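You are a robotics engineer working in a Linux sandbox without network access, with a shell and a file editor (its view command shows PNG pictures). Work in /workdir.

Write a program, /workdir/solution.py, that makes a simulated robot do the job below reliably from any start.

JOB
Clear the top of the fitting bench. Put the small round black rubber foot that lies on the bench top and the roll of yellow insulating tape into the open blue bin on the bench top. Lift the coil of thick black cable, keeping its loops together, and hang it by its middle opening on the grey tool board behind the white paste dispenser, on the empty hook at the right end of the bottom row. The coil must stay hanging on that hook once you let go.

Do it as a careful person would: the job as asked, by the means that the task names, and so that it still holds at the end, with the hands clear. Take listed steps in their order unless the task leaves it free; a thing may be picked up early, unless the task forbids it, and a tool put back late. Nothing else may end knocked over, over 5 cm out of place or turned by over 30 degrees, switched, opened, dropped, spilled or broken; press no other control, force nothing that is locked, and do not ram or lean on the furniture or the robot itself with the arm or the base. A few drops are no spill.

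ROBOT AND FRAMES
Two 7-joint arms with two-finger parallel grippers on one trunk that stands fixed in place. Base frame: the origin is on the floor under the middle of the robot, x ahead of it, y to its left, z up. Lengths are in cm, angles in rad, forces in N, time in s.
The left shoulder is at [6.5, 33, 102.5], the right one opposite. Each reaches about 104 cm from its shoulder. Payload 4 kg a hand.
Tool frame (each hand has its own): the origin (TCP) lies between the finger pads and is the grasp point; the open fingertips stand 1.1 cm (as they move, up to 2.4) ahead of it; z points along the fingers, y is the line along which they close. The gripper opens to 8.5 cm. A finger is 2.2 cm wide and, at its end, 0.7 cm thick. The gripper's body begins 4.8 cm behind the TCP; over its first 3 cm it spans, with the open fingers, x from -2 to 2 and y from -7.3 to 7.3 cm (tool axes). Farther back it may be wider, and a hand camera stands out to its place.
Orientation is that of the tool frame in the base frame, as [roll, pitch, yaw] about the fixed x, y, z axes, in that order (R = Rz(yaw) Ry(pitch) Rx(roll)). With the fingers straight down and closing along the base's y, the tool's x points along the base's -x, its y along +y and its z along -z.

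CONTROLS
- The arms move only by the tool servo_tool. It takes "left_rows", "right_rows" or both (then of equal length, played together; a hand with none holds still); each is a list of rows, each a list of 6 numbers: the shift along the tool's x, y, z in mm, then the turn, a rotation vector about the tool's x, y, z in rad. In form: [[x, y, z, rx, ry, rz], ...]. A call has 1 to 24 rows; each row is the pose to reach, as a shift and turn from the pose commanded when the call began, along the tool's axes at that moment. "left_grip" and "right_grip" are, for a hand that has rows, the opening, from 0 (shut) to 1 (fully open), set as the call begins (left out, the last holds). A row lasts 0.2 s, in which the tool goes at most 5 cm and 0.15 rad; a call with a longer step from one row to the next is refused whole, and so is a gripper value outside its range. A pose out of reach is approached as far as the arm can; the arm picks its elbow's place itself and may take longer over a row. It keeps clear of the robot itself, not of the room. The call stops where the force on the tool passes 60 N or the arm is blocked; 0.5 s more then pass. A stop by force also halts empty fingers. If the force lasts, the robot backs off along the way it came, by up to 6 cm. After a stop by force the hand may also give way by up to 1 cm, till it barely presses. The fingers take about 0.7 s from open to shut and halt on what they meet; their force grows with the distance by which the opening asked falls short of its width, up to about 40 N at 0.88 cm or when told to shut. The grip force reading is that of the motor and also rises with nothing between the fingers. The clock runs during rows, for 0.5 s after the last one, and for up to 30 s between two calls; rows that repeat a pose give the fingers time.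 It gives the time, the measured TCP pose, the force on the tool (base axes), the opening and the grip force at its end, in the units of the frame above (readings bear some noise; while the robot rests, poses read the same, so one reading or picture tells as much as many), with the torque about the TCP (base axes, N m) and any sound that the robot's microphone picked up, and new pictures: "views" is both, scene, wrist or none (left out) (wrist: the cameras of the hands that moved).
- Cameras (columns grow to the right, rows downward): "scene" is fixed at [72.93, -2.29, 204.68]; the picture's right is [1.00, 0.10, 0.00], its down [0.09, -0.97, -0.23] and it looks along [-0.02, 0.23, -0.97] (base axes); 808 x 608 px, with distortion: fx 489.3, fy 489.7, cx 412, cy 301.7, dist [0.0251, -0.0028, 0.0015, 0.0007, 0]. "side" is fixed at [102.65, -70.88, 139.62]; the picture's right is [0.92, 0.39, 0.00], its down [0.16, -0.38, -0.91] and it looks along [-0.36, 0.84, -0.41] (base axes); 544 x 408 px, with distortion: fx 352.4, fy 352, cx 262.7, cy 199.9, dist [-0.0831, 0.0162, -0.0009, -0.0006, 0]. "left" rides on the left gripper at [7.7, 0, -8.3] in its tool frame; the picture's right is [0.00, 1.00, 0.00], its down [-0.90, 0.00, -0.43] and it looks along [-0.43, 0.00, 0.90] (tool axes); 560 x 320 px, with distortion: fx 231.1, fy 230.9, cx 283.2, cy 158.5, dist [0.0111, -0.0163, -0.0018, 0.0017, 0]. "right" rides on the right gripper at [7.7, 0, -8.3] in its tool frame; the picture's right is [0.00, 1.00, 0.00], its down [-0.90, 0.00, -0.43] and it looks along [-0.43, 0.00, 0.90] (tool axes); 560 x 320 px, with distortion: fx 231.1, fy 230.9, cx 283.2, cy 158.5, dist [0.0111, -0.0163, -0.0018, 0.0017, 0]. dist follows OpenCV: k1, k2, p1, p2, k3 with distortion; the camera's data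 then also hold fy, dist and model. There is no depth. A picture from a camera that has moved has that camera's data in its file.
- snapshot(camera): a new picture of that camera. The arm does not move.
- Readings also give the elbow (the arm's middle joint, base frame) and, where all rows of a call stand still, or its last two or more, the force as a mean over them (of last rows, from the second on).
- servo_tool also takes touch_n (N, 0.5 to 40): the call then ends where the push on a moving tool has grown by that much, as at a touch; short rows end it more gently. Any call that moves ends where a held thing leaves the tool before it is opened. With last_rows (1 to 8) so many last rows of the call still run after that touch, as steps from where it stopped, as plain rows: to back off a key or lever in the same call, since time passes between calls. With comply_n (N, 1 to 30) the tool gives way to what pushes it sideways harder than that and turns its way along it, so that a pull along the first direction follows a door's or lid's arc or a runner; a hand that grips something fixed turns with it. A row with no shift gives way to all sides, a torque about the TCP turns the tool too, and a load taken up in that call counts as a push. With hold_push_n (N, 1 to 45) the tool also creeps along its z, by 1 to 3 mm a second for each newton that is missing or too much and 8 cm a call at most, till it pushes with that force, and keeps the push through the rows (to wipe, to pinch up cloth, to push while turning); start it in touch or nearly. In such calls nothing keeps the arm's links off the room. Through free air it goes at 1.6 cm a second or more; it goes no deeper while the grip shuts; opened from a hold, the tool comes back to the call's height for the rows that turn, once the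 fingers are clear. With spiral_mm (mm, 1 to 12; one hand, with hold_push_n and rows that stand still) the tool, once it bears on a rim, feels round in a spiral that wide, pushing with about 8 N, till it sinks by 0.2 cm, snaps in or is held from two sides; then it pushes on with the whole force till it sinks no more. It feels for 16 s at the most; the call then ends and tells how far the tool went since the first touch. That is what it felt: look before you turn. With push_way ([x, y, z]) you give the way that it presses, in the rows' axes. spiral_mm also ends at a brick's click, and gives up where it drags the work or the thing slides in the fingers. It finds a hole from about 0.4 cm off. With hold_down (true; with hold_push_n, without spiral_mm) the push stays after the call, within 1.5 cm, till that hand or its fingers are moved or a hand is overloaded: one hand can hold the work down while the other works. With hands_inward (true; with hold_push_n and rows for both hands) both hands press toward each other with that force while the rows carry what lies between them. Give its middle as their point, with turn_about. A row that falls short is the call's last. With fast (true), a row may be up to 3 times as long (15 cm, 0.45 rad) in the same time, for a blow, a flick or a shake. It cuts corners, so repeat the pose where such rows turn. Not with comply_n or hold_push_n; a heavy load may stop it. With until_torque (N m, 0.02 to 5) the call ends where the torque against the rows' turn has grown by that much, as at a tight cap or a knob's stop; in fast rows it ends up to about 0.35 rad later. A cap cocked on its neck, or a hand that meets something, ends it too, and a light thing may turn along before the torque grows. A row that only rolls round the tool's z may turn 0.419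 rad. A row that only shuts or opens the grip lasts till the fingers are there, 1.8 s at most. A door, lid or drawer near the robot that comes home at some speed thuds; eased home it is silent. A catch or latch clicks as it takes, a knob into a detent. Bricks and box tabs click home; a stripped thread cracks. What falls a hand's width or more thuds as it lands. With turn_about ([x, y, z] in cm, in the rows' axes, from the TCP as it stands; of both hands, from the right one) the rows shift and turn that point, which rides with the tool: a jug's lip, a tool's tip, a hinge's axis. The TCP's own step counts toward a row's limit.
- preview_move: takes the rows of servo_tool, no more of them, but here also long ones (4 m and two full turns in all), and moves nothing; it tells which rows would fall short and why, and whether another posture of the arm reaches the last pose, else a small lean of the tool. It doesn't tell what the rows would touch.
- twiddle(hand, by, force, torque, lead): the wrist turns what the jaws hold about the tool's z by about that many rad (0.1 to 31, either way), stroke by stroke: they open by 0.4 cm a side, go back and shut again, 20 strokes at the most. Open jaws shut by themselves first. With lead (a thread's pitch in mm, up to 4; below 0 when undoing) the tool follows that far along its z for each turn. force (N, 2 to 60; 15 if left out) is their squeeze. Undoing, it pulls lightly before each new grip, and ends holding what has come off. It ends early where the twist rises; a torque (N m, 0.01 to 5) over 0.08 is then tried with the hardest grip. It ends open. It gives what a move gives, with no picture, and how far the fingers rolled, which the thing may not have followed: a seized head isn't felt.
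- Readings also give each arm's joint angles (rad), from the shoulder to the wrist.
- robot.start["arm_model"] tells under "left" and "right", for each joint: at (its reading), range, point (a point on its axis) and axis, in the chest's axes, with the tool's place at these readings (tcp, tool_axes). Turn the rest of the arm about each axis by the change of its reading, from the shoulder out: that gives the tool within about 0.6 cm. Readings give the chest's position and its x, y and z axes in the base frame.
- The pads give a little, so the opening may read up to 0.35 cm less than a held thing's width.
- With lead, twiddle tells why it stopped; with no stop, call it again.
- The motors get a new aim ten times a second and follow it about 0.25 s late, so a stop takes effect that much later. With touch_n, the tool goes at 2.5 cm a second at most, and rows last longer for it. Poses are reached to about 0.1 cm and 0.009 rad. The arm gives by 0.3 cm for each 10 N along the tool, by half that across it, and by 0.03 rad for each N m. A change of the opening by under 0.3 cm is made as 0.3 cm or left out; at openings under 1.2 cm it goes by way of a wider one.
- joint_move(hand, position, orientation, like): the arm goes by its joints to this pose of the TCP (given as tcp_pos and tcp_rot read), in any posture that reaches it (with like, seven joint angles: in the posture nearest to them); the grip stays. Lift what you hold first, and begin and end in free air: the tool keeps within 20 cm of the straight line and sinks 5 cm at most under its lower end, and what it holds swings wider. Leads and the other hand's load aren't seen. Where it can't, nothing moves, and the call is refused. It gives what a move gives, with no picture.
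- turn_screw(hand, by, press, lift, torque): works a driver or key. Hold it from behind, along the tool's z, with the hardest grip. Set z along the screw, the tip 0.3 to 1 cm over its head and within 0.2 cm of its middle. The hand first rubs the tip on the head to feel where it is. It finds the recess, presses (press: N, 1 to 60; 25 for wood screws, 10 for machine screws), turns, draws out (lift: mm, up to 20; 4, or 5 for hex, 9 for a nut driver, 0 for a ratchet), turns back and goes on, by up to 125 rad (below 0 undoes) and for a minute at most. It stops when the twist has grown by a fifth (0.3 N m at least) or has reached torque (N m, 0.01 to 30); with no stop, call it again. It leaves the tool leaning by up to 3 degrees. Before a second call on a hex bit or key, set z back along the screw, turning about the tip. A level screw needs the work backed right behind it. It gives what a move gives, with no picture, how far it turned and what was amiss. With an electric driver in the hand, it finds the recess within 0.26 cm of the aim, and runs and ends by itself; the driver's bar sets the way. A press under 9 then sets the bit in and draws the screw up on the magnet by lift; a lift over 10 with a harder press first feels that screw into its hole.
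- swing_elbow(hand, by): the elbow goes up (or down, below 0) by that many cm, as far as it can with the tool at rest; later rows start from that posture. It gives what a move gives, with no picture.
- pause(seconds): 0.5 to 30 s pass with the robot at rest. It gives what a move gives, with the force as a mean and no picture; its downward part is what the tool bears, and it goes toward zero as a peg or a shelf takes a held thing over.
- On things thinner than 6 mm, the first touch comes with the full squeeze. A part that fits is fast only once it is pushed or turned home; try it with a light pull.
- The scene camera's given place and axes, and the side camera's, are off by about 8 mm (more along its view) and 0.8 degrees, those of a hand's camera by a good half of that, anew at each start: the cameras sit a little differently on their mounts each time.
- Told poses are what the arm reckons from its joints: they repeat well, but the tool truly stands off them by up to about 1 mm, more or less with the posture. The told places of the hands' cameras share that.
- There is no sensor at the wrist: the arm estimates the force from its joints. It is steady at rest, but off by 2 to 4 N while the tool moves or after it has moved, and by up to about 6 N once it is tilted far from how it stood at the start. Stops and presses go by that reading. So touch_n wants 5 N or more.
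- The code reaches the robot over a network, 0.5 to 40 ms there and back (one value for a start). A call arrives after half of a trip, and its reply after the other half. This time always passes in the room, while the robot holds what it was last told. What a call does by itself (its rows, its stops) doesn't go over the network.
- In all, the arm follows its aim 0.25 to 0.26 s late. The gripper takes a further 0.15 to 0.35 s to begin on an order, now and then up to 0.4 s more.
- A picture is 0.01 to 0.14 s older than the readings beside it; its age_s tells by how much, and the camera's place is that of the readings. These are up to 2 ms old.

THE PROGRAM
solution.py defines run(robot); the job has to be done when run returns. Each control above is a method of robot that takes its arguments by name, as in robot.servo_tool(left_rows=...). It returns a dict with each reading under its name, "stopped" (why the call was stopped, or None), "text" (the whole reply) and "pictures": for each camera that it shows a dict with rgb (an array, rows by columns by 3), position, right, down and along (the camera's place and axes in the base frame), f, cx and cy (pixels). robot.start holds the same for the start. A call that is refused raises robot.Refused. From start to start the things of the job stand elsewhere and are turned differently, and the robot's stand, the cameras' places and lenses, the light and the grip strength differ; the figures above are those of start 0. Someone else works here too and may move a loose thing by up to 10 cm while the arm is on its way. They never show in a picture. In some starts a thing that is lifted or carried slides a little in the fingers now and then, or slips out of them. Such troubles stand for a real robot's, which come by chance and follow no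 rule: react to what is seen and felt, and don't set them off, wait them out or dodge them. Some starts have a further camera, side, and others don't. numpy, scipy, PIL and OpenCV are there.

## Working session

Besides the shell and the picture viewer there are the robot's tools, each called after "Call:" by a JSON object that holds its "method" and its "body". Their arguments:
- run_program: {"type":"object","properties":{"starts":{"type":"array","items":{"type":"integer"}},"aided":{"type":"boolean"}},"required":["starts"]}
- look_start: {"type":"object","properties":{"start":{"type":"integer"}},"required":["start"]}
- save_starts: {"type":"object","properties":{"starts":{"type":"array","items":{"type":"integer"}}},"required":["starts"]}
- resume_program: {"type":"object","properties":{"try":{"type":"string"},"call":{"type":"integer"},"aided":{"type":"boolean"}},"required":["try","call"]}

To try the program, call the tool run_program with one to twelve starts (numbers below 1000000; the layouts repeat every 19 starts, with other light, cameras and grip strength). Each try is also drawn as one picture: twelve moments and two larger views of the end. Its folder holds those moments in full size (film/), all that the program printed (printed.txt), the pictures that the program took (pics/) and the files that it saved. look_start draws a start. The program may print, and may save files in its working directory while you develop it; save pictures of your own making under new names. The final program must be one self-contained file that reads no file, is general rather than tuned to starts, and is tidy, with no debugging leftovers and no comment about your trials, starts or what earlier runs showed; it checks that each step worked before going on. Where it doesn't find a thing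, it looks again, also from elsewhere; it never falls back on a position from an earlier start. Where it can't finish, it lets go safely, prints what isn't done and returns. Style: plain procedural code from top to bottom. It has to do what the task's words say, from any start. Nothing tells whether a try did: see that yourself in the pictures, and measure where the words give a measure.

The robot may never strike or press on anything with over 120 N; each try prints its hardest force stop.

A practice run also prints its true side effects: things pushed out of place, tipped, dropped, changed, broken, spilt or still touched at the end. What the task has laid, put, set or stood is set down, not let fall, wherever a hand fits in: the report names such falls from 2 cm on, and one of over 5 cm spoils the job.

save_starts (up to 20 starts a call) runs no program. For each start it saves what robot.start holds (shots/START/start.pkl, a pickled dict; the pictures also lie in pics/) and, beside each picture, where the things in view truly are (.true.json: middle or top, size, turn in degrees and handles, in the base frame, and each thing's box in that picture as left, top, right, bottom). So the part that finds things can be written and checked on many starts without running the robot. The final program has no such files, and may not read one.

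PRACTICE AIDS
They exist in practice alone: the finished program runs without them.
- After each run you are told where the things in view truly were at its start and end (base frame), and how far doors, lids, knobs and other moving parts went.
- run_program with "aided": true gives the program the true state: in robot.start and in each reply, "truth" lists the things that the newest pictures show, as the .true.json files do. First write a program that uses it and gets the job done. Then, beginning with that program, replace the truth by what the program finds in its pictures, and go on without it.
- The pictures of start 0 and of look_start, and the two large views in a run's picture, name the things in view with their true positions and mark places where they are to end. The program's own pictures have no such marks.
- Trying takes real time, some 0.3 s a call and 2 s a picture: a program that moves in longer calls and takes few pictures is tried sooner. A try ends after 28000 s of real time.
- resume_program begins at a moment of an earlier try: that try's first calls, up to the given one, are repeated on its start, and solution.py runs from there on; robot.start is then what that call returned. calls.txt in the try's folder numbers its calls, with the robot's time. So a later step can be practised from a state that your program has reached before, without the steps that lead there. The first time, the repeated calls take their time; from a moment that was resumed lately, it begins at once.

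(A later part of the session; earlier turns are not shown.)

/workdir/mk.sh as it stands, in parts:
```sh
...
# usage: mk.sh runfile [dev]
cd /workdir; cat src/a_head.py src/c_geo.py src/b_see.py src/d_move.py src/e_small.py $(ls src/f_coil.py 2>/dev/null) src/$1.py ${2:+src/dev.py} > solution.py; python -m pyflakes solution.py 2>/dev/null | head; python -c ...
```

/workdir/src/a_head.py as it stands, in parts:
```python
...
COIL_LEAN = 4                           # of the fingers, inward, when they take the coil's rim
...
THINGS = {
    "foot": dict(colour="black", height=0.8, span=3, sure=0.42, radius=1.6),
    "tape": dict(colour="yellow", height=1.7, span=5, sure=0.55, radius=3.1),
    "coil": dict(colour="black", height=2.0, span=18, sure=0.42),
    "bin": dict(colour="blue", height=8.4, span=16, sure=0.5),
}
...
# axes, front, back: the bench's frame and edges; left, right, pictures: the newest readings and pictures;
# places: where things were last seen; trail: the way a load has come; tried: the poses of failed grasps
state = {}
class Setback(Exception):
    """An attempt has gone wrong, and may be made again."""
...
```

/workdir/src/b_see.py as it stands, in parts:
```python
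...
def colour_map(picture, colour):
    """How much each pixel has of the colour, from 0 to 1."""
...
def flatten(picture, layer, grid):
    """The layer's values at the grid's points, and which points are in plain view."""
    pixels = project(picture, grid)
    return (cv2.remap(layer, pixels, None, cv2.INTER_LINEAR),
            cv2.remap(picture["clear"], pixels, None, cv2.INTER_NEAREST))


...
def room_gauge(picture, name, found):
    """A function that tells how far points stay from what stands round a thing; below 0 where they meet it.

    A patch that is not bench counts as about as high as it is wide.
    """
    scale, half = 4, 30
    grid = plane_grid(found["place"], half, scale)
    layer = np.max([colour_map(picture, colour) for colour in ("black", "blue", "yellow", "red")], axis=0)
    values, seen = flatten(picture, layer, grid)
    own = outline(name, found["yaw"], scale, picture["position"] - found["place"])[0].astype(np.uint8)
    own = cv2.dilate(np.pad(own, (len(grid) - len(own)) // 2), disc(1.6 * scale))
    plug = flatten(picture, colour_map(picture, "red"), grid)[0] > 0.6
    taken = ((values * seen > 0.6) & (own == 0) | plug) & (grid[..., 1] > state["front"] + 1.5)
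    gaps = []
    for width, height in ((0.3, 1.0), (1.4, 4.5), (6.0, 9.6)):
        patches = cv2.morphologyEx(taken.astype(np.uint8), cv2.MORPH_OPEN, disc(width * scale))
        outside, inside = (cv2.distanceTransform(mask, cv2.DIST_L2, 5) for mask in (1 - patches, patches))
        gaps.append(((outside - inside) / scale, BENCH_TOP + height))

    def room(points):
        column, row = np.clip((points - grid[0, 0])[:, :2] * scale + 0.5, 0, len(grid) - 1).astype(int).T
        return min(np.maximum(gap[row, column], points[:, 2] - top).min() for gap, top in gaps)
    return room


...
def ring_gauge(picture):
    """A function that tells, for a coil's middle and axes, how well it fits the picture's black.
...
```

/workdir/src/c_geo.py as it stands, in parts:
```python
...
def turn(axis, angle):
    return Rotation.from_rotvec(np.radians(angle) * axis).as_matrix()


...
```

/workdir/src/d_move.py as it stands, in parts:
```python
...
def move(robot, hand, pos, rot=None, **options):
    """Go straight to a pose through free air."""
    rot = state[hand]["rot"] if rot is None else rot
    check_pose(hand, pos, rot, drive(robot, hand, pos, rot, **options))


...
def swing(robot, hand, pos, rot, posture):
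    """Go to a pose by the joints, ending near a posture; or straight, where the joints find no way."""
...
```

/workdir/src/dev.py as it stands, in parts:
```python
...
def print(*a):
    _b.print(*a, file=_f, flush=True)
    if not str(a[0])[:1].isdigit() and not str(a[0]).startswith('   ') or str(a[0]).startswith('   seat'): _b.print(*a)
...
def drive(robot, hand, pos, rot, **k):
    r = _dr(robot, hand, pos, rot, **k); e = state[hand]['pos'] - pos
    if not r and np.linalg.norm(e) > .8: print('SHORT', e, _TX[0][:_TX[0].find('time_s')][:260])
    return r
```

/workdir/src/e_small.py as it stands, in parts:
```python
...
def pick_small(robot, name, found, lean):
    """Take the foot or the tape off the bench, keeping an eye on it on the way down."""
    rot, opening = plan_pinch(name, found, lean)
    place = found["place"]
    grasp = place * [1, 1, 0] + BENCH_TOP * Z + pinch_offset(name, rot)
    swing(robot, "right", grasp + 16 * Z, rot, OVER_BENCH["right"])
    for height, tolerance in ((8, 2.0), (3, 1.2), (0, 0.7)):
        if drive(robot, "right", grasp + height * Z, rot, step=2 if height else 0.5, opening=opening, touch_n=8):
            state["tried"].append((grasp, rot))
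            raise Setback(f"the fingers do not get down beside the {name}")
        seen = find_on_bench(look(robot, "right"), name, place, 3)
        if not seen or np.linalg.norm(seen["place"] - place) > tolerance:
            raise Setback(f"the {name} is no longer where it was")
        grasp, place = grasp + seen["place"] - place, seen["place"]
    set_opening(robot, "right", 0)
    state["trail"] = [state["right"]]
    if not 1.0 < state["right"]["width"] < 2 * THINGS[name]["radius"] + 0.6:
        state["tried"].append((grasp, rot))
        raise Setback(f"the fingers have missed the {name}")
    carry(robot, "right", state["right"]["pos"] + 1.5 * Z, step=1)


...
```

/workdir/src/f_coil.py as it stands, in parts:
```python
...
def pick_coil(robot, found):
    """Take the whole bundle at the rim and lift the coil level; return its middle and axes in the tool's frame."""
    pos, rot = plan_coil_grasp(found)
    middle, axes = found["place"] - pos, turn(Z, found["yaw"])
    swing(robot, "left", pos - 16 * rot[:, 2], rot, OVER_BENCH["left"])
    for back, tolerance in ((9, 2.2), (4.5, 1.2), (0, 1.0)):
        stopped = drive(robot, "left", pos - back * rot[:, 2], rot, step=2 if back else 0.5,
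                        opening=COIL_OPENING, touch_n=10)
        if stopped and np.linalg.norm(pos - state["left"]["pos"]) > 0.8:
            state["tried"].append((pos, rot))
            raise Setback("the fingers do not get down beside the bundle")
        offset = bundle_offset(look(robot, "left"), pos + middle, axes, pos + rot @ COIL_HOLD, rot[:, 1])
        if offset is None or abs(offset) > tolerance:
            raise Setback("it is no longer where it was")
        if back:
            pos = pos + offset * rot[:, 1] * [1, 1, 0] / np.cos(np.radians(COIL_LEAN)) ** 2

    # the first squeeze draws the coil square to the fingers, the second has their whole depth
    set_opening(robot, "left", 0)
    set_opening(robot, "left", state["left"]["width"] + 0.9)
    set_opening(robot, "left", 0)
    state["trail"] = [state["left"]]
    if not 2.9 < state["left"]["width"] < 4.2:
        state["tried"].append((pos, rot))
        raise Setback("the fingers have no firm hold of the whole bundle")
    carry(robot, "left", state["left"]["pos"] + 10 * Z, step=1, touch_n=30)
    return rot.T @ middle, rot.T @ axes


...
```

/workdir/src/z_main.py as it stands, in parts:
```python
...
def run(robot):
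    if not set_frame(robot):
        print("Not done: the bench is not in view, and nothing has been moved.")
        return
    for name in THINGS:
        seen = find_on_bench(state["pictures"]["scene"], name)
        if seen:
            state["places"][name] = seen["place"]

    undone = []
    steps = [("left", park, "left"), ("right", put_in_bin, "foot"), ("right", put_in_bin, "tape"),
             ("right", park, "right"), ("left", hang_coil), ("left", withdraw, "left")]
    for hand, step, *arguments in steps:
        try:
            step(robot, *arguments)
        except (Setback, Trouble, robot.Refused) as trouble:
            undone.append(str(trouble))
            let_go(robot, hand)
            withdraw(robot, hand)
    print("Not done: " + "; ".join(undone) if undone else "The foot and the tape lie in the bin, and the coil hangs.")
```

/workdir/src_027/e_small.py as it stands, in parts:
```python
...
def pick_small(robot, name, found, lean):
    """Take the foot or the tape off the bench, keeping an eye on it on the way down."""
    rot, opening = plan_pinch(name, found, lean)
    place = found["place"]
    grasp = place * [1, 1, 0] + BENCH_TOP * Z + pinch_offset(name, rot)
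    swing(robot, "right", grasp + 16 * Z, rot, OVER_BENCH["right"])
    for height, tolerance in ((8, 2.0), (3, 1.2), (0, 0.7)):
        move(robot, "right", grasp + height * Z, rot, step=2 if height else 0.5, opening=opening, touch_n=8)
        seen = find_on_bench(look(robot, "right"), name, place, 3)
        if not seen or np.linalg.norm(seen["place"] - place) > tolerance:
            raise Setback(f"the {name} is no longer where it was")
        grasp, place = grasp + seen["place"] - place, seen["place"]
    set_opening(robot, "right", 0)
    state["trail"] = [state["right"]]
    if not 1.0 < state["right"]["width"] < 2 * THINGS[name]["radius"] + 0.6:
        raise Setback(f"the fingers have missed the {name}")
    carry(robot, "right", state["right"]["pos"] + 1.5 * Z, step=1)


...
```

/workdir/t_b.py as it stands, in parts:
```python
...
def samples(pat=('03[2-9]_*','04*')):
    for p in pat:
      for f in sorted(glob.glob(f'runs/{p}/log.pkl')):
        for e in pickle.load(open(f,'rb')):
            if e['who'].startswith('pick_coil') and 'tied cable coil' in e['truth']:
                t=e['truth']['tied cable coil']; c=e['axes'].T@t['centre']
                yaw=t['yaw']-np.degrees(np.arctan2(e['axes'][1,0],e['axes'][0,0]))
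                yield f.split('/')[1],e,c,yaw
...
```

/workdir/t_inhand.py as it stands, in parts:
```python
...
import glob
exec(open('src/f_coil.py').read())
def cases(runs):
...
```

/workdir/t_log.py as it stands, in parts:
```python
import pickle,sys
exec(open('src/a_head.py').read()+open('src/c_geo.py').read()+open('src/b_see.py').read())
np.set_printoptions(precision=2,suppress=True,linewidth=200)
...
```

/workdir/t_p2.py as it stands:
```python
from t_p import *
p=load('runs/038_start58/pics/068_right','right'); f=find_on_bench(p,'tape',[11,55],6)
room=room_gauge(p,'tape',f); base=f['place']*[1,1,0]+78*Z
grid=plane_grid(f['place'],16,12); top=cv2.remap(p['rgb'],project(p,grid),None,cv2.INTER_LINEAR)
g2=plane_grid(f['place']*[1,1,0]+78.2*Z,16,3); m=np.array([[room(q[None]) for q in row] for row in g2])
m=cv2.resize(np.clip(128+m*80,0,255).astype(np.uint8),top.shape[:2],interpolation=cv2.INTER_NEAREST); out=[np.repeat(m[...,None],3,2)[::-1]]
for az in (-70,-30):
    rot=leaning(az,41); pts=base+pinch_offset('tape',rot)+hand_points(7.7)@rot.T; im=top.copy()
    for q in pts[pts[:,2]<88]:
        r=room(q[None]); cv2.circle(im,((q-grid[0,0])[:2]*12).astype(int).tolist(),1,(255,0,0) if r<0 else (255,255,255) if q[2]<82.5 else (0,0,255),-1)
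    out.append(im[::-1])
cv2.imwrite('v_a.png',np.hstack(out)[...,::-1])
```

View /workdir/v_a.png

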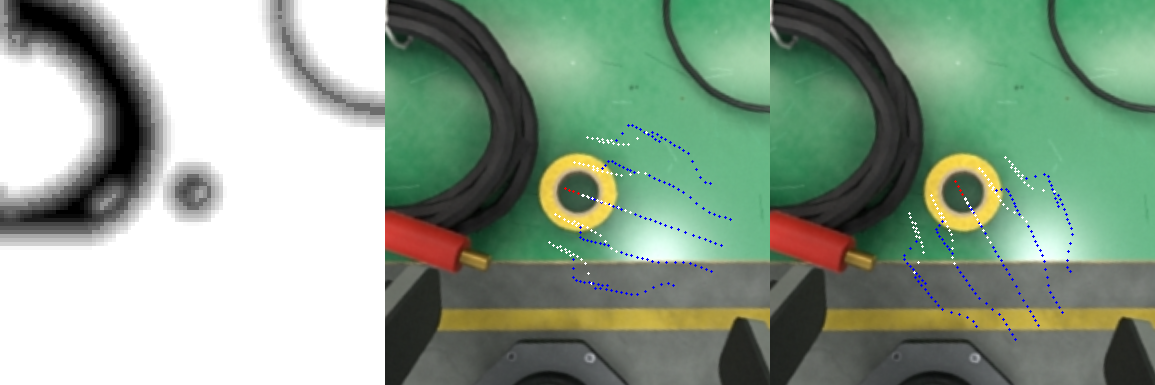

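```bash
cd /workdir && python - <<'E'
def sub(f,a,b):
    s=open(f).read(); assert s.count(a)==1,(f,a); open(f,'w').write(s.replace(a,b))
sub('src/b_see.py','''    plug = flatten(picture, colour_map(picture, "red"), grid)[0] > 0.6
    taken = ((values * seen > 0.6) & (own == 0) | plug) & (grid[..., 1] > state["front"] + 1.5)
''','''    own[np.linalg.norm(grid - found["place"], axis=2) < THINGS[name].get("radius", 0)] = 1
    plug = flatten(picture, colour_map(picture, "red"), grid)[0] > 0.6
    taken = (values * seen > 0.6) & (own == 0) & (grid[..., 1] > state["front"] + 1.5) | plug
''')
E
python t_p.py; python t_p2.py
```

```text
{'place': array([11.25, 55.25, 79.7 ]), 'yaw': 0, 'score': 0.9927271008491516}
-80 70.8 [2.9 2.7]
-70 67.3 [3.3 3.1]
-60 63.9 [3.05 2.9 ]
-50 60.9 [2.55 2.45]
-40 58.3 [1.95 1.95]
-30 56.5 [1.05 1.1 ]
-20 55.4 [0.5 0.7]
-10 55.2 [-0.35 -0.35]
0 55.8 [-0.9 -0.7]
10 57.3 [-1.1 -0.8]
20 59.5 [-1.25 -0.9 ]
30 62.3 [-1.6  -1.25]
40 65.5 [-1.57 -1.3 ]
50 69.0 [-1.57 -1.3 ]
60 72.6 [-1.35 -1.25]
70 76.2 [-1.12 -0.87]
80 79.8 [-0.75 -0.69]
90 83.2 [-0.5  -0.69]
[-0.42  0.5  -0.75] 8.5
[-0.62  0.22 -0.75] 8.5
[-0.42  0.5  -0.75] 8.5
[-0.62  0.22 -0.75] 8.5
[-0.42  0.5  -0.75] 8.5
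```

View /workdir/v_a.png

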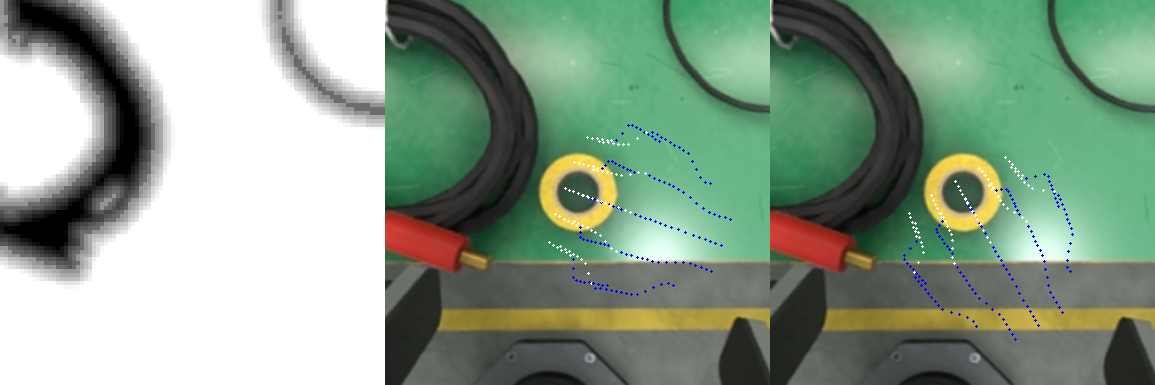

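```bash
cd /workdir && python - <<'E'
def sub(f,a,b):
    s=open(f).read(); assert s.count(a)==1,(f,a); open(f,'w').write(s.replace(a,b))
sub('src/e_small.py','''        if drive(robot, "right", grasp + height * Z, rot, step=2 if height else 0.5, opening=opening, touch_n=8):
            state["tried"].append((grasp, rot))
            raise Setback(f"the fingers do not get down beside the {name}")
        seen''','''        move(robot, "right", grasp + height * Z, rot, step=2 if height else 0.5, opening=opening, touch_n=8)
        seen''')
sub('src/e_small.py','''        state["tried"].append((grasp, rot))
        raise Setback(f"the fingers have missed the {name}")''','''        raise Setback(f"the fingers have missed the {name}")''')
sub('src/e_small.py','''    swing(robot, "right", grasp + 16 * Z''','''    state["tried"].append((grasp, rot))
    swing(robot, "right", grasp + 16 * Z''')
sub('src/z_main.py','''        try:
            step(robot''','''        state["tried"] = []
        try:
            step(robot''')
sub('src/f_coil.py','''        if offset is None or abs(offset) > tolerance:
            raise''','''        if offset is None or abs(offset) > tolerance:
            state["tried"].append((pos, rot))
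            raise''')
E
sed -n '/^def pick_coil/,/^def coil_in_hand/p' src/f_coil.py; cat > t_b3.py <<'E'
from t_b import *
v=[]
for r,e,c,yaw in samples():
    h=e['hand']; c=c*[1,1,0]+80*Z
    if 8<np.linalg.norm((h['pos']-c)[:2])<13: v.append(ring_gauge(e['pic'])(c,turn(Z,yaw))[1])
print(np.percentile(v,[0,10,50,100]))
E
python t_b3.py
```

```text
def pick_coil(robot, found):
    """Take the whole bundle at the rim and lift the coil level; return its middle and axes in the tool's frame."""
    pos, rot = plan_coil_grasp(found)
    middle, axes = found["place"] - pos, turn(Z, found["yaw"])
    swing(robot, "left", pos - 16 * rot[:, 2], rot, OVER_BENCH["left"])
    for back, tolerance in ((9, 2.2), (4.5, 1.2), (0, 1.0)):
        stopped = drive(robot, "left", pos - back * rot[:, 2], rot, step=2 if back else 0.5,
                        opening=COIL_OPENING, touch_n=10)
        if stopped and np.linalg.norm(pos - state["left"]["pos"]) > 0.8:
            state["tried"].append((pos, rot))
            raise Setback("the fingers do not get down beside the bundle")
        offset = bundle_offset(look(robot, "left"), pos + middle, axes, pos + rot @ COIL_HOLD, rot[:, 1])
        if offset is None or abs(offset) > tolerance:
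            state["tried"].append((pos, rot))
            raise Setback("it is no longer where it was")
        if back:
            pos = pos + offset * rot[:, 1] * [1, 1, 0] / np.cos(np.radians(COIL_LEAN)) ** 2

    # the first squeeze draws the coil square to the fingers, the second has their whole depth
    set_opening(robot, "left", 0)
    set_opening(robot, "left", state["left"]["width"] + 0.9)
    set_opening(robot, "left", 0)
    state["trail"] = [state["left"]]
    if not 2.9 < state["left"]["width"] < 4.2:
        state["tried"].append((pos, rot))
        raise Setback("the fingers have no firm hold of the whole bundle")
    carry(robot, "left", state["left"]["pos"] + 10 * Z, step=1, touch_n=30)
    return rot.T @ middle, rot.T @ axes


def coil_in_hand(robot, middle, axes):
[0.6  0.69 0.76 0.95]
```

```bash
cd /workdir && python - <<'E'
def sub(f,a,b,n=1):
    s=open(f).read(); assert s.count(a)==n,(f,a,s.count(a)); open(f,'w').write(s.replace(a,b))
sub('src/f_coil.py','''            state["tried"].append((pos, rot))
''','',2)
sub('src/f_coil.py','''        state["tried"].append((pos, rot))
        raise Setback("the fingers have no firm hold of the whole bundle")
''','''        raise Setback("the fingers have no firm hold of the whole bundle")
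    state["tried"].pop()
''')
sub('src/f_coil.py','''    swing(robot, "left", pos - 16 * rot''','''    state["tried"].append((pos, rot))
    swing(robot, "left", pos - 16 * rot''')
sub('src/f_coil.py',''' * [1, 1, 0] / np.cos(np.radians(COIL_LEAN)) ** 2''',''' * [1, 1, 0]''')
sub('src/e_small.py','''        raise Setback(f"the fingers have missed the {name}")
''','''        raise Setback(f"the fingers have missed the {name}")
    state["tried"].pop()
''')
sub('src/a_head.py','tried: the poses of failed grasps','tried: grasps that found no hold')
E
./mk.sh z_main && python smoke.py 8 | tail -2; ./mk.sh z_main dev; rm -f trace.txt; awk 'length>120' src/[a-f]_*.py src/z_main.py
```

```text
Not done: the bin is nowhere to be seen; the bin is nowhere to be seen; the hook is not to be seen
calls 34
```

Call:
{"method": "run_program", "body": {"starts": [58,76,71,77,68,95,90,64,73,66], "aided": true}}

```text
start 58: the program ran to its end; ended at 252 s after 117 calls; force stops 0; side effects: none; picture: runs/040_start58/film.png
truly, at the start (base frame, cm): rubber foot middle [72.8, 4.9, 78.8], turned -70.0 degrees; parts bin middle [88.6, -2.0, 82.8], turned 45.0 degrees; insulating tape middle [52.0, 23.7, 78.9], turned 45.0 degrees; tied cable coil middle [39.7, 45.8, 81.2], turned -55.0 degrees; bottom right middle tool board hook top [91.1, 77.8, 117.7], turned -45.0 degrees; paste dispenser lever middle [50.1, 64.3, 116.5], turned to -0.0 degrees (shut 0.0, open 70.0); paste dispenser ram middle [45.6, 66.8, 100.0], slid to -0.0 (shut 0.0, open 6.0)
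truly, at the end (base frame, cm): rubber foot middle [85.8, 2.1, 80.7], turned 1.0 degrees; parts bin middle [88.5, -1.8, 82.9], turned 47.0 degrees; insulating tape middle [91.1, -0.6, 80.3], turned 30.0 degrees; tied cable coil middle [89.7, 75.5, 110.2], turned -136.0 degrees; bottom right middle tool board hook top [91.1, 77.8, 117.7], turned -45.0 degrees; paste dispenser lever middle [50.1, 64.3, 116.5], turned to -0.0 degrees (shut 0.0, open 70.0); paste dispenser ram middle [45.6, 66.8, 100.0], slid to -0.0 (shut 0.0, open 6.0); driver cord middle [74.6, 34.9, 78.6]; electric screwdriver middle [71.9, 15.5, 79.8], turned -45.0 degrees; driver controller torque dial middle [90.1, 42.7, 82.0], turned to 0.0 degrees (shut 0.0, open 240.0)
truly, parts that move: paste dispenser lever turns from 0 (shut) to 70 (open) degrees: -0 at the start, -0 to -0 on the way, -0 at the end; paste dispenser ram slides from 0 (shut) to 60 (open) mm: -0 at the start, -0 to -0 on the way, -0 at the end; screwdriver bit turns from 0 (shut) to 360 (open) degrees: 0 at the start, 0 to 2.3 on the way, 2.3 at the end; driver controller power switch turns from 0 (shut) to 60 (open) degrees: -0 at the start, -0 to -0 on the way, -0 at the end; driver controller torque dial turns from 0 (shut) to 240 (open) degrees: 0 at the start, 0 to 0 on the way, 0 at the end
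coil: it has slipped out of the fingers
grip at 0 w 3.79 > 4.39 g24
   seat [-0.1 -6.2  3. ]
The foot and the tape lie in the bin, and the coil hangs.
END coil [ 10.  116.8 110.2] 77

start 76: the program ran to its end; ended at 221 s after 101 calls; force stops 0; side effects: none; picture: runs/040_start76/film.png
truly, at the start (base frame, cm): rubber foot middle [62.9, 13.0, 78.8], turned 26.0 degrees; parts bin middle [95.6, -9.0, 82.8], turned 45.0 degrees; insulating tape middle [70.1, 4.3, 78.9], turned 135.0 degrees; tied cable coil middle [51.1, 35.6, 81.2], turned 135.0 degrees; bottom right middle tool board hook top [98.2, 70.7, 117.7], turned -45.0 degrees; paste dispenser lever middle [57.2, 57.2, 116.5], turned to -0.0 degrees (shut 0.0, open 70.0); paste dispenser ram middle [52.7, 59.8, 100.0], slid to -0.0 (shut 0.0, open 6.0)
truly, at the end (base frame, cm): rubber foot middle [92.8, -5.9, 80.7], turned 31.0 degrees; parts bin middle [95.0, -9.5, 82.9], turned 46.0 degrees; insulating tape middle [99.6, -9.3, 80.2], turned 103.0 degrees; tied cable coil middle [96.8, 68.4, 110.2], turned 17.0 degrees; bottom right middle tool board hook top [98.2, 70.7, 117.7], turned -45.0 degrees; paste dispenser lever middle [57.2, 57.2, 116.5], turned to -0.0 degrees (shut 0.0, open 70.0); paste dispenser ram middle [52.7, 59.8, 100.0], slid to -0.0 (shut 0.0, open 6.0); driver cord middle [81.7, 27.8, 78.6]; electric screwdriver middle [79.1, 8.4, 79.8], turned -45.0 degrees; driver controller torque dial middle [97.1, 35.6, 82.0], turned to 0.0 degrees (shut 0.0, open 240.0)
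truly, parts that move: paste dispenser lever turns from 0 (shut) to 70 (open) degrees: -0 at the start, -0 to -0 on the way, -0 at the end; paste dispenser ram slides from 0 (shut) to 60 (open) mm: -0 at the start, -0 to -0 on the way, -0 at the end; screwdriver bit turns from 0 (shut) to 360 (open) degrees: 0 at the start, 0 to 0 on the way, 0 at the end; driver controller torque dial turns from 0 (shut) to 240 (open) degrees: 0 at the start, 0 to 0 on the way, 0 at the end; driver controller power switch turns from 0 (shut) to 60 (open) degrees: -0 at the start, -0 to -0 on the way, -0 at the end; cooling fan rotor turns from 0 (shut) to 360 (open) degrees: 0 at the start, 0 to 0 on the way, 0 at the end
grip at -0 w 4.00 > 4.00 g21
   seat [-0.1 -6.5  2.9]
The foot and the tape lie in the bin, and the coil hangs.
END coil [ 20.1 116.8 110.2] 77

start 71: the program ran to its end; ended at 217 s after 101 calls; force stops 0; side effects: none; picture: runs/040_start71/film.png
truly, at the start (base frame, cm): rubber foot middle [73.8, -1.8, 78.8], turned 97.0 degrees; parts bin middle [95.6, -9.1, 82.8], turned 45.0 degrees; insulating tape middle [61.5, 19.0, 78.9], turned 101.0 degrees; tied cable coil middle [51.2, 35.6, 81.2], turned 135.0 degrees; bottom right middle tool board hook top [98.2, 70.7, 117.7], turned -45.0 degrees; paste dispenser lever middle [57.2, 57.2, 116.5], turned to -0.0 degrees (shut 0.0, open 70.0); paste dispenser ram middle [52.7, 59.8, 100.0], slid to -0.0 (shut 0.0, open 6.0)
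truly, at the end (base frame, cm): rubber foot middle [92.5, -5.8, 80.7], turned 106.0 degrees; parts bin middle [95.0, -9.5, 82.9], turned 45.0 degrees; insulating tape middle [98.7, -8.3, 80.3], turned 57.0 degrees; tied cable coil middle [96.7, 68.0, 110.3], turned 41.0 degrees; bottom right middle tool board hook top [98.2, 70.7, 117.7], turned -45.0 degrees; paste dispenser lever middle [57.2, 57.2, 116.5], turned to -0.0 degrees (shut 0.0, open 70.0); paste dispenser ram middle [52.7, 59.8, 100.0], slid to -0.0 (shut 0.0, open 6.0); driver cord middle [81.7, 27.8, 78.6]; electric screwdriver middle [79.1, 8.4, 79.8], turned -45.0 degrees; driver controller torque dial middle [97.1, 35.6, 82.0], turned to 0.0 degrees (shut 0.0, open 240.0)
truly, parts that move: paste dispenser lever turns from 0 (shut) to 70 (open) degrees: -0 at the start, -0 to -0 on the way, -0 at the end; paste dispenser ram slides from 0 (shut) to 60 (open) mm: -0 at the start, -0 to -0 on the way, -0 at the end; screwdriver bit turns from 0 (shut) to 360 (open) degrees: 0 at the start, 0 to 0 on the way, 0 at the end; driver controller power switch turns from 0 (shut) to 60 (open) degrees: -0 at the start, -0 to -0 on the way, -0 at the end; driver controller torque dial turns from 0 (shut) to 240 (open) degrees: 0 at the start, 0 to 0 on the way, 0 at the end
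grip at 0 w 3.57 > 3.57 g34
SHORT [ 0.1 -0.  -1.2] 
   seat [ 0.2 -6.7  3. ]
The foot and the tape lie in the bin, and the coil hangs.
END coil [ 20.3 116.5 110.3] 75

start 77: the program ran to its end; ended at 215 s after 101 calls; force stops 0; side effects: none; picture: runs/040_start77/film.png
truly, at the start (base frame, cm): rubber foot middle [72.8, 4.9, 78.8], turned -70.0 degrees; parts bin middle [88.6, -2.0, 82.8], turned 45.0 degrees; insulating tape middle [52.0, 23.7, 78.9], turned 45.0 degrees; tied cable coil middle [39.7, 45.8, 81.2], turned -55.0 degrees; bottom right middle tool board hook top [91.1, 77.8, 117.7], turned -45.0 degrees; paste dispenser lever middle [50.1, 64.3, 116.5], turned to -0.0 degrees (shut 0.0, open 70.0)
truly, at the end (base frame, cm): rubber foot middle [84.7, 0.7, 80.7], turned -11.0 degrees; parts bin middle [87.8, -2.1, 82.9], turned 44.0 degrees; insulating tape middle [90.6, -1.4, 80.3], turned 33.0 degrees; tied cable coil middle [89.4, 75.4, 110.3], turned -147.0 degrees; bottom right middle tool board hook top [91.1, 77.8, 117.7], turned -45.0 degrees; paste dispenser lever middle [50.1, 64.3, 116.5], turned to -0.0 degrees (shut 0.0, open 70.0); paste dispenser ram middle [45.6, 66.8, 100.0], slid to -0.0 (shut 0.0, open 6.0); driver cord middle [74.6, 35.0, 78.6]; electric screwdriver middle [72.0, 15.6, 79.8], turned -46.0 degrees; driver controller torque dial middle [90.1, 42.7, 82.0], turned to 0.0 degrees (shut 0.0, open 240.0)
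truly, parts that move: paste dispenser lever turns from 0 (shut) to 70 (open) degrees: -0 at the start, -0 to -0 on the way, -0 at the end; paste dispenser ram slides from 0 (shut) to 60 (open) mm: -0 at the start, -0 to -0 on the way, -0 at the end; screwdriver bit turns from 0 (shut) to 360 (open) degrees: 0 at the start, -0.2 to 0 on the way, -0.2 at the end; driver controller power switch turns from 0 (shut) to 60 (open) degrees: -0 at the start, -0 to -0 on the way, -0 at the end; driver controller torque dial turns from 0 (shut) to 240 (open) degrees: 0 at the start, 0 to 0 on the way, 0 at the end
grip at 0 w 3.56 > 3.56 g42
   seat [ 0.2 -7.8  2.9]
The foot and the tape lie in the bin, and the coil hangs.
END coil [  9.9 116.5 110.3] 75

start 68: the program ran to its end; ended at 216 s after 101 calls; force stops 0; side effects: none; picture: runs/040_start68/film.png
truly, at the start (base frame, cm): rubber foot middle [62.4, 11.7, 78.8], turned 32.0 degrees; parts bin middle [88.6, -2.0, 82.8], turned 45.0 degrees; insulating tape middle [59.0, 22.3, 78.9], turned 136.0 degrees; tied cable coil middle [44.1, 42.7, 81.2], turned 135.0 degrees; bottom right middle tool board hook top [91.1, 77.8, 117.7], turned -45.0 degrees; paste dispenser lever middle [50.1, 64.3, 116.5], turned to -0.0 degrees (shut 0.0, open 70.0); paste dispenser ram middle [45.6, 66.8, 100.0], slid to -0.0 (shut 0.0, open 6.0)
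truly, at the end (base frame, cm): rubber foot middle [84.5, 0.8, 80.7], turned 41.0 degrees; parts bin middle [87.9, -2.1, 82.9], turned 44.0 degrees; insulating tape middle [90.3, -0.1, 80.4], turned 137.0 degrees; tied cable coil middle [89.5, 75.0, 110.3], turned 42.0 degrees; bottom right middle tool board hook top [91.1, 77.8, 117.7], turned -45.0 degrees; paste dispenser lever middle [50.1, 64.3, 116.5], turned to -0.0 degrees (shut 0.0, open 70.0); paste dispenser ram middle [45.6, 66.8, 100.0], slid to -0.0 (shut 0.0, open 6.0); driver cord middle [74.6, 35.0, 78.6]; electric screwdriver middle [71.9, 15.7, 79.8], turned -46.0 degrees; driver controller torque dial middle [90.1, 42.7, 82.0], turned to 0.0 degrees (shut 0.0, open 240.0)
truly, parts that move: paste dispenser lever turns from 0 (shut) to 70 (open) degrees: -0 at the start, -0 to -0 on the way, -0 at the end; paste dispenser ram slides from 0 (shut) to 60 (open) mm: -0 at the start, -0 to -0 on the way, -0 at the end; screwdriver bit turns from 0 (shut) to 360 (open) degrees: 0 at the start, 0 to 0.1 on the way, -0 at the end; driver controller power switch turns from 0 (shut) to 60 (open) degrees: -0 at the start, -0 to -0 on the way, -0 at the end; driver controller torque dial turns from 0 (shut) to 240 (open) degrees: 0 at the start, 0 to 0 on the way, 0 at the end
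grip at 0 w 3.57 > 3.57 g32
SHORT [-0.   0.  -0.8] 
   seat [ 0.2 -7.3  3.1]
The foot and the tape lie in the bin, and the coil hangs.
END coil [ 10.3 116.3 110.3] 74

start 95: the program ran to its end; ended at 208 s after 101 calls; force stops 0; side effects: none; picture: runs/040_start95/film.png
truly, at the start (base frame, cm): rubber foot middle [62.9, 13.0, 78.8], turned 26.0 degrees; parts bin middle [95.6, -9.1, 82.8], turned 45.0 degrees; insulating tape middle [70.1, 4.3, 78.9], turned 135.0 degrees; tied cable coil middle [51.2, 35.6, 81.2], turned 135.0 degrees; bottom right middle tool board hook top [98.2, 70.7, 117.7], turned -45.0 degrees; paste dispenser lever middle [57.2, 57.2, 116.5], turned to -0.0 degrees (shut 0.0, open 70.0); paste dispenser ram middle [52.7, 59.8, 100.0], slid to -0.0 (shut 0.0, open 6.0)
truly, at the end (base frame, cm): rubber foot middle [92.6, -4.6, 80.8], turned 37.0 degrees; parts bin middle [95.5, -8.9, 82.9], turned 43.0 degrees; insulating tape middle [96.6, -9.5, 80.3], turned 112.0 degrees; tied cable coil middle [96.7, 67.7, 110.8], turned 27.0 degrees; bottom right middle tool board hook top [98.2, 70.7, 117.7], turned -45.0 degrees; paste dispenser lever middle [57.2, 57.2, 116.5], turned to -0.0 degrees (shut 0.0, open 70.0); paste dispenser ram middle [52.7, 59.8, 100.0], slid to -0.0 (shut 0.0, open 6.0); driver cord middle [81.6, 27.7, 78.6]; electric screwdriver middle [79.0, 8.3, 79.8], turned -43.0 degrees; driver controller torque dial middle [97.1, 35.6, 82.0], turned to 0.0 degrees (shut 0.0, open 240.0)
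truly, parts that move: paste dispenser lever turns from 0 (shut) to 70 (open) degrees: -0 at the start, -0 to -0 on the way, -0 at the end; paste dispenser ram slides from 0 (shut) to 60 (open) mm: -0 at the start, -0 to -0 on the way, -0 at the end; screwdriver bit turns from 0 (shut) to 360 (open) degrees: 0 at the start, 0 to 0.2 on the way, 0.2 at the end; driver controller torque dial turns from 0 (shut) to 240 (open) degrees: 0 at the start, 0 to 0 on the way, 0 at the end; driver controller power switch turns from 0 (shut) to 60 (open) degrees: -0 at the start, -0 to -0 on the way, -0 at the end
grip at 0 w 3.60 > 3.60 g23
SHORT [-0.  -0.2  0.9] 
   seat [ 0.2 -7.7  3.1]
The foot and the tape lie in the bin, and the coil hangs.
END coil [ 20.5 116.2 110.8] 75

start 90: the program ran to its end; ended at 224 s after 110 calls; force stops 0; side effects: none; picture: runs/040_start90/film.png
truly, at the start (base frame, cm): rubber foot middle [73.8, -1.8, 78.8], turned 97.0 degrees; parts bin middle [95.6, -9.1, 82.8], turned 45.0 degrees; insulating tape middle [61.5, 19.0, 78.9], turned 101.0 degrees; tied cable coil middle [51.2, 35.6, 81.2], turned 135.0 degrees; bottom right middle tool board hook top [98.2, 70.7, 117.7], turned -45.0 degrees; paste dispenser lever middle [57.2, 57.2, 116.5], turned to -0.0 degrees (shut 0.0, open 70.0); paste dispenser ram middle [52.7, 59.8, 100.0], slid to -0.0 (shut 0.0, open 6.0)
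truly, at the end (base frame, cm): rubber foot middle [92.3, -5.1, 80.8], turned 109.0 degrees; parts bin middle [95.5, -8.9, 82.9], turned 44.0 degrees; insulating tape middle [96.7, -9.4, 80.3], turned 63.0 degrees; tied cable coil middle [96.3, 68.2, 110.4], turned 45.0 degrees; bottom right middle tool board hook top [98.2, 70.7, 117.7], turned -45.0 degrees; paste dispenser lever middle [57.2, 57.2, 116.5], turned to -0.0 degrees (shut 0.0, open 70.0); paste dispenser ram middle [52.7, 59.8, 100.0], slid to -0.0 (shut 0.0, open 6.0); driver cord middle [81.6, 27.7, 78.6]; electric screwdriver middle [79.0, 8.3, 79.8], turned -43.0 degrees
truly, parts that move: paste dispenser lever turns from 0 (shut) to 70 (open) degrees: -0 at the start, -0 to -0 on the way, -0 at the end; paste dispenser ram slides from 0 (shut) to 60 (open) mm: -0 at the start, -0 to -0 on the way, -0 at the end; screwdriver bit turns from 0 (shut) to 360 (open) degrees: 0 at the start, 0 to 0.6 on the way, 0.5 at the end; driver controller power switch turns from 0 (shut) to 60 (open) degrees: -0 at the start, -0 to -0 on the way, -0 at the end; driver controller torque dial turns from 0 (shut) to 240 (open) degrees: 0 at the start, 0 to 0 on the way, 0 at the end
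coil: it is no longer where it was
grip at -0 w 3.63 > 3.63 g32
   seat [ 0.1 -7.3  3. ]
The foot and the tape lie in the bin, and the coil hangs.
END coil [ 19.9 116.3 110.4] 74

start 64: the program ran to its end; ended at 219 s after 101 calls; force stops 0; side effects: none; picture: runs/040_start64/film.png
truly, at the start (base frame, cm): rubber foot middle [67.2, 4.1, 78.8], turned 46.0 degrees; parts bin middle [92.1, -5.5, 82.8], turned 45.0 degrees; insulating tape middle [63.9, 14.4, 78.9], turned 45.0 degrees; tied cable coil middle [42.8, 39.4, 81.2], turned 43.0 degrees; bottom right middle tool board hook top [94.7, 74.2, 117.7], turned -45.0 degrees; paste dispenser lever middle [53.7, 60.7, 116.5], turned to -0.0 degrees (shut 0.0, open 70.0); paste dispenser ram middle [49.2, 63.3, 100.0], slid to -0.0 (shut 0.0, open 6.0)
truly, at the end (base frame, cm): rubber foot middle [89.8, -1.3, 80.7], turned 52.0 degrees; parts bin middle [92.0, -5.4, 82.8], turned 45.0 degrees; insulating tape middle [96.5, -4.4, 80.2], turned 27.0 degrees; tied cable coil middle [93.2, 71.5, 110.3], turned 41.0 degrees; bottom right middle tool board hook top [94.7, 74.2, 117.7], turned -45.0 degrees; paste dispenser lever middle [53.7, 60.7, 116.5], turned to -0.0 degrees (shut 0.0, open 70.0); paste dispenser ram middle [49.2, 63.3, 100.0], slid to -0.0 (shut 0.0, open 6.0); driver cord middle [78.1, 31.4, 78.6]; electric screwdriver middle [75.4, 12.0, 79.8], turned -44.0 degrees; driver controller torque dial middle [93.6, 39.1, 82.0], turned to 0.0 degrees (shut 0.0, open 240.0)
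truly, parts that move: paste dispenser lever turns from 0 (shut) to 70 (open) degrees: -0 at the start, -0 to -0 on the way, -0 at the end; paste dispenser ram slides from 0 (shut) to 60 (open) mm: -0 at the start, -0 to -0 on the way, -0 at the end; screwdriver bit turns from 0 (shut) to 360 (open) degrees: 0 at the start, 0 to 6.3 on the way, 6.3 at the end; driver controller power switch turns from 0 (shut) to 60 (open) degrees: -0 at the start, -0 to -0 on the way, -0 at the end; driver controller torque dial turns from 0 (shut) to 240 (open) degrees: 0 at the start, 0 to 0 on the way, 0 at the end
grip at 0 w 3.60 > 3.56 g35
SHORT [-0.1 -0.1  1. ] 
SHORT [ 0.1  0.1 -1.3] 
   seat [ 0.1 -7.3  2.9]
The foot and the tape lie in the bin, and the coil hangs.
END coil [ 15.3 116.5 110.3] 75

start 73: the program ran to its end; ended at 209 s after 101 calls; force stops 0; side effects: none; picture: runs/040_start73/film.png
truly, at the start (base frame, cm): rubber foot middle [54.9, 17.8, 78.8], turned 31.0 degrees; parts bin middle [85.0, 1.6, 82.8], turned 45.0 degrees; insulating tape middle [52.3, 28.8, 78.9], turned 67.0 degrees; tied cable coil middle [54.7, 53.7, 81.2], turned 47.0 degrees; bottom right middle tool board hook top [87.6, 81.3, 117.7], turned -45.0 degrees; paste dispenser lever middle [46.6, 67.8, 116.5], turned to -0.0 degrees (shut 0.0, open 70.0); paste dispenser ram middle [42.1, 70.4, 100.0], slid to -0.0 (shut 0.0, open 6.0)
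truly, at the end (base frame, cm): rubber foot middle [82.6, 5.9, 80.7], turned 48.0 degrees; parts bin middle [84.7, 1.8, 82.9], turned 46.0 degrees; insulating tape middle [88.4, 3.4, 80.3], turned 69.0 degrees; tied cable coil middle [86.0, 78.5, 111.1], turned -30.0 degrees; bottom right middle tool board hook top [87.6, 81.3, 117.7], turned -45.0 degrees; paste dispenser lever middle [46.6, 67.8, 116.5], turned to -0.0 degrees (shut 0.0, open 70.0); paste dispenser ram middle [42.1, 70.4, 100.0], slid to -0.0 (shut 0.0, open 6.0); driver cord middle [71.1, 38.5, 78.7]; electric screwdriver middle [68.5, 19.2, 79.8], turned -46.0 degrees; driver controller torque dial middle [86.5, 46.2, 82.0], turned to 0.0 degrees (shut 0.0, open 240.0)
truly, parts that move: paste dispenser lever turns from 0 (shut) to 70 (open) degrees: -0 at the start, -0 to -0 on the way, -0 at the end; paste dispenser ram slides from 0 (shut) to 60 (open) mm: -0 at the start, -0 to -0 on the way, -0 at the end; screwdriver bit turns from 0 (shut) to 360 (open) degrees: 0 at the start, -0.2 to 0 on the way, -0.2 at the end; driver controller torque dial turns from 0 (shut) to 240 (open) degrees: 0 at the start, 0 to 0 on the way, 0 at the end; driver controller power switch turns from 0 (shut) to 60 (open) degrees: -0 at the start, -0 to -0 on the way, -0 at the end
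grip at 36 w 3.53 > 3.53 g32
   seat [-0.2 -8.1  3.1]
The foot and the tape lie in the bin, and the coil hangs.
END coil [  5.3 116.3 111.1] 73

start 66: the program ran to its end; ended at 215 s after 101 calls; force stops 0; side effects: none; picture: runs/040_start66/film.png
truly, at the start (base frame, cm): rubber foot middle [68.3, 4.4, 78.8], turned -51.0 degrees; parts bin middle [88.6, -2.0, 82.8], turned 45.0 degrees; insulating tape middle [54.0, 23.0, 78.9], turned -31.0 degrees; tied cable coil middle [42.6, 43.7, 81.2], turned -27.0 degrees; bottom right middle tool board hook top [91.2, 77.8, 117.7], turned -45.0 degrees; paste dispenser lever middle [50.1, 64.3, 116.5], turned to -0.0 degrees (shut 0.0, open 70.0); paste dispenser ram middle [45.6, 66.8, 100.0], slid to -0.0 (shut 0.0, open 6.0)
truly, at the end (base frame, cm): rubber foot middle [84.7, 1.9, 80.8], turned -42.0 degrees; parts bin middle [87.9, -1.6, 82.9], turned 45.0 degrees; insulating tape middle [91.0, 0.9, 80.4], turned -33.0 degrees; tied cable coil middle [89.5, 75.2, 110.3], turned -139.0 degrees; bottom right middle tool board hook top [91.2, 77.8, 117.7], turned -45.0 degrees; paste dispenser lever middle [50.1, 64.3, 116.5], turned to -0.0 degrees (shut 0.0, open 70.0); paste dispenser ram middle [45.6, 66.8, 100.0], slid to -0.0 (shut 0.0, open 6.0); driver cord middle [74.6, 35.0, 78.7]; electric screwdriver middle [72.1, 15.7, 79.8], turned -46.0 degrees; driver controller torque dial middle [90.1, 42.7, 82.0], turned to 0.0 degrees (shut 0.0, open 240.0)
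truly, parts that move: paste dispenser lever turns from 0 (shut) to 70 (open) degrees: -0 at the start, -0 to -0 on the way, -0 at the end; paste dispenser ram slides from 0 (shut) to 60 (open) mm: -0 at the start, -0 to -0 on the way, -0 at the end; screwdriver bit turns from 0 (shut) to 360 (open) degrees: 0 at the start, 0 to 0.2 on the way, 0.1 at the end; driver controller power switch turns from 0 (shut) to 60 (open) degrees: -0 at the start, -0 to -0 on the way, -0 at the end; driver controller torque dial turns from 0 (shut) to 240 (open) degrees: 0 at the start, 0 to 0 on the way, 0 at the end
grip at 0 w 3.54 > 3.54 g32
   seat [ 0.1 -6.6  2.9]
The foot and the tape lie in the bin, and the coil hangs.
END coil [ 10.1 116.5 110.3] 75
```

```bash
cd /workdir && f(){ grep -E "coil|bundle" runs/$1/trace.txt | sed -E 's/ q \[[^]]*\] Ez [0-9]+//; s/stopped in row ([0-9]+) \([a-z]+ hand\): /STOP\1 /; s/ +/ /g;s/ z \[[^]]*\]//' | cut -c1-110; }; f 040_start58 | sed -n 2,56p; echo; f 040_start76 | sed -n 2,22p; echo; f 040_start73 | sed -n 2,8p
```

```text
 find coil pic 26 [-3.9 61.3 80. ] s0.70 yaw -8 err [-0.4 0.8 -1.2]
 plan_coil_grasp
66 137 pick_coil/swing l [ 7.5 59.7 96.4] F [-0.1 -1.2 2.4] w 8.52 g0 
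67 140 pick_coil/drive l [ 7.1 59.8 89.4] F [ 3.1 -1.5 1.5] w 6.65 g0 
 bundle pic 27 0.7 0.71
69 143 pick_coil/drive l [ 7.4 59.7 84.9] F [ 3.2 -1. 3. ] w 6.65 g0 
 bundle pic 28 0.1 0.72
71 145 pick_coil/drive l [ 7.2 59.7 80.5] F [ 3.7 -1.5 1.5] w 6.65 g0 
 bundle pic 29 -0.2 0.75
73 148 pick_coil/set_opening l [ 7. 59.8 80.5] F [-2. 1.4 1.3] w 3.72 g23 
74 149 pick_coil/set_opening l [ 7.2 59.7 80.4] F [ 1.4 -0.3 0.5] w 4.68 g0 
75 151 pick_coil/set_opening l [ 7. 59.8 80.5] F [-0.8 -1.1 1.3] w 3.72 g23 
76 154 pick_coil/carry l [ 7.2 59.9 87.2] F [ 2.2 -1.1 -0.2] w 0.0 g19 STOP8 the held thing left the tool; the
 true coil [-3.7 60.2 81.2] tilt 0 yaw -52.0 tool [ -1.2 -10.4 6.8]
coil: it has slipped out of the fingers
 find coil pic 30 [-3.9 60.9 80. ] s0.69 yaw -2 err [-0.2 0.7 -1.2]
 plan_coil_grasp
82 166 pick_coil/swing l [ 7.6 60.5 96.4] F [ 0.5 -1.3 2.7] w 8.47 g0 
83 169 pick_coil/drive l [ 7.1 60.5 89.4] F [ 1.7 -2.1 1.2] w 6.6 g0 
 bundle pic 31 0.5 0.69
85 172 pick_coil/drive l [ 7.3 60.6 84.9] F [ 2.3 -0.6 1.7] w 6.6 g0 
 bundle pic 32 -0.1 0.72
87 174 pick_coil/drive l [ 6.9 60.5 80.5] F [1.3 0.7 1.3] w 6.6 g0 
 bundle pic 33 -0.1 0.75
89 177 pick_coil/set_opening l [ 7. 60.5 80.5] F [ 4.2 -0.3 1.2] w 3.77 g22 
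90 179 pick_coil/set_opening l [ 6.9 60.6 80.5] F [ 2.5 -0.1 0.4] w 4.73 g0 
91 181 pick_coil/set_opening l [ 7. 60.6 80.5] F [ 5.1 -2.1 0.5] w 3.79 g23 
92 186 pick_coil/carry l [ 7.1 60.6 90.5] F [ 0.3 -1.1 -9.6] w 4.39 g24 
 true coil [-3.2 59.7 87.9] tilt 14 yaw -47.0 tool [ -1.3 -10.1 3.3]
93 190 hook_coil/carry l [ 15.9 49.8 100.5] F [ 2.4 -1.4 -8.9] w 4.39 g24 
 true coil [11.8 59.8 99.8] tilt 4 yaw -120.0 tool [ -1.3 -10.2 3.3]
94 194 hook_coil/carry l [ 13.4 72. 105.2] F [ 2.8 -1.7 -6.7] w 4.44 g24 
 true coil [ 11.9 82.4 108.1] tilt 16 yaw -135.0 tool [ -1.5 -10.2 3.4]
95 196 hook_coil/carry l [ 10.2 88.2 109.6] F [ 4.1 -2. -6.4] w 4.44 g24 
 true coil [ 9.9 97.9 114.5] tilt 28 yaw -143.0 tool [ -1.6 -10.2 3.4]
98 204 hook_coil/carry l [ 10.3 92.1 111.8] F [ 2.8 -2.4 -5.8] w 4.44 g24 
 true coil [ 10.1 101. 117.9] tilt 35 yaw -143.0 tool [ -1.5 -10.1 3.4]
100 207 hook_coil/carry l [ 10.2 97.3 111.5] F [ 4.8 -3.2 -4.9] w 4.44 g24 
 true coil [ 10.2 106.2 117.6] tilt 35 yaw -144.0 tool [ -1.5 -10.2 3.4]
101 212 hook_coil/feel l [ 10.4 101.6 111.2] F [ 3.8 -1.6 -5.1] w 4.39 g24 STOP21 the force on the tool change
 true coil [ 10.2 110.5 117.3] tilt 36 yaw -143.0 tool [ -1.6 -10.1 3.3]
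102 213 hook_coil/drive l [ 10.3 101.4 111.1] F [ 3.9 -1.3 -5.4] w 4.39 g23 
103 216 hook_coil/feel l [ 10.3 101.4 108.7] F [ 3.7 -1.7 -3.5] w 4.37 g24 STOP14 the force on the tool change
 true coil [ 10.2 110.2 115.1] tilt 37 yaw -144.0 tool [ -1.5 -10.2 3.3]
104 220 hook_coil/carry l [ 12.6 107.9 103. ] F [ 5.1 -4.1 -5.7] w 4.32 g24 
 true coil [ 11.4 113.6 112.1] tilt 59 yaw -138.0 tool [ -1.5 -10.2 3.2]
105 223 hook_coil/set_opening l [ 12.5 107.9 103.1] F [ 5. -2.1 6.5] w 5.81 g0 
 true coil [ 11.3 116.1 110.8] tilt 77 yaw -135.0 tool [-1.6 -9.5 6. ]
106 225 hook_coil/set_opening l [ 12.5 107.9 103. ] F [ 4.6 -2. 7.5] w 7.99 g0 
107 227 hook_coil/shift l [ 12.2 100.1 104.8] F [ 5.1 -1.7 6.3] w 7.99 g0 
109 230 coil_hangs/move l [ 13.2 89.3 111.9] F [ 5.4 -3.7 7.8] w 8.52 g0 
 find coil pic 36 [ 11.7 116.7 109.7] s0.62 yaw 80 err [ 0.4 0.6 -1.1]
111 233 seat_coil/move l [ 11. 108.2 121. ] F [ 5.3 -2.5 7.1] w 0.0 g20 
112 238 seat_coil/feel l [ 11. 113. 120.8] F [ 3.4 -5.2 7.4] w 0.0 g19 
113 242 seat_coil/feel l [ 11.2 115.1 121. ] F [ 3.1 -6.6 6.5] w 0.0 g19 STOP14 the force on the tool changed 

 find coil pic 26 [11.4 62.2 80. ] s0.78 yaw 2 err [-0.1 1. -1.2]
 plan_coil_grasp
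66 136 pick_coil/swing l [22.9 62.6 96.4] F [-1.3 0.6 1.2] w 8.53 g0 
67 140 pick_coil/drive l [22.5 62.5 89.4] F [-1. 0.7 1.1] w 6.64 g0 
 bundle pic 27 0.1 0.72
69 142 pick_coil/drive l [22.3 62.6 84.9] F [-0.6 0.1 0.6] w 6.64 g0 
 bundle pic 28 0.1 0.77
71 145 pick_coil/drive l [22. 62.5 80.5] F [-1.3 -0.1 1.1] w 6.64 g0 
 bundle pic 29 0.1 0.81
73 147 pick_coil/set_opening l [21.9 62.5 80.5] F [-2.1 -1.4 1.2] w 4.0 g21 
74 149 pick_coil/set_opening l [22. 62.5 80.5] F [ 2. -0.5 1.1] w 4.96 g0 
75 151 pick_coil/set_opening l [21.9 62.5 80.5] F [-3.1 -0.7 2.1] w 4.0 g20 
76 156 pick_coil/carry l [22.2 62.6 90.5] F [ -0.6 -0.3 -11.7] w 4.0 g21 
 true coil [11.6 62.2 90.8] tilt 3 yaw 130.0 tool [ 0. -10.6 0.4]
77 161 hook_coil/carry l [ 26.5 51.5 100.6] F [ -1.3 -0.5 -11.4] w 4.0 g21 
 true coil [ 23.8 61.5 102.7] tilt 8 yaw 53.0 tool [ -0. -10.6 0.5]
78 164 hook_coil/carry l [ 23.9 72.4 105.1] F [ 0.1 -2.1 -11.6] w 4.0 g22 
 true coil [ 23.8 81.3 110.6] tilt 28 yaw 37.0 tool [ -0.1 -10.5 0.4]
79 166 hook_coil/carry l [ 20.7 88.7 110.2] F [ -1.4 -0.6 -13.1] w 4.0 g21 
 true coil [ 21.7 96.3 117.4] tilt 40 yaw 28.0 tool [ -0.1 -10.5 0.5]
82 174 hook_coil/carry l [ 19.7 95.4 109.8] F [ -1.7 -0.6 -13.5] w 4.0 g20 

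 find coil pic 26 [-0.2 76. 80. ] s0.74 yaw -90 err [-0.9 -0.7 -1.2]
 plan_coil_grasp
66 127 pick_coil/swing l [ 6.3 67.3 96.4] F [-1.1 1.6 -1.3] w 8.51 g0 
67 130 pick_coil/drive l [ 6. 67.7 89.4] F [ 1.8 -0.1 -2. ] w 6.64 g0 
 bundle pic 27 -0.4 0.74
69 133 pick_coil/drive l [ 5.4 68.2 85. ] F [ 0.6 -1.3 -2.6] w 6.64 g0 
 bundle pic 28 0.0 0.75
```

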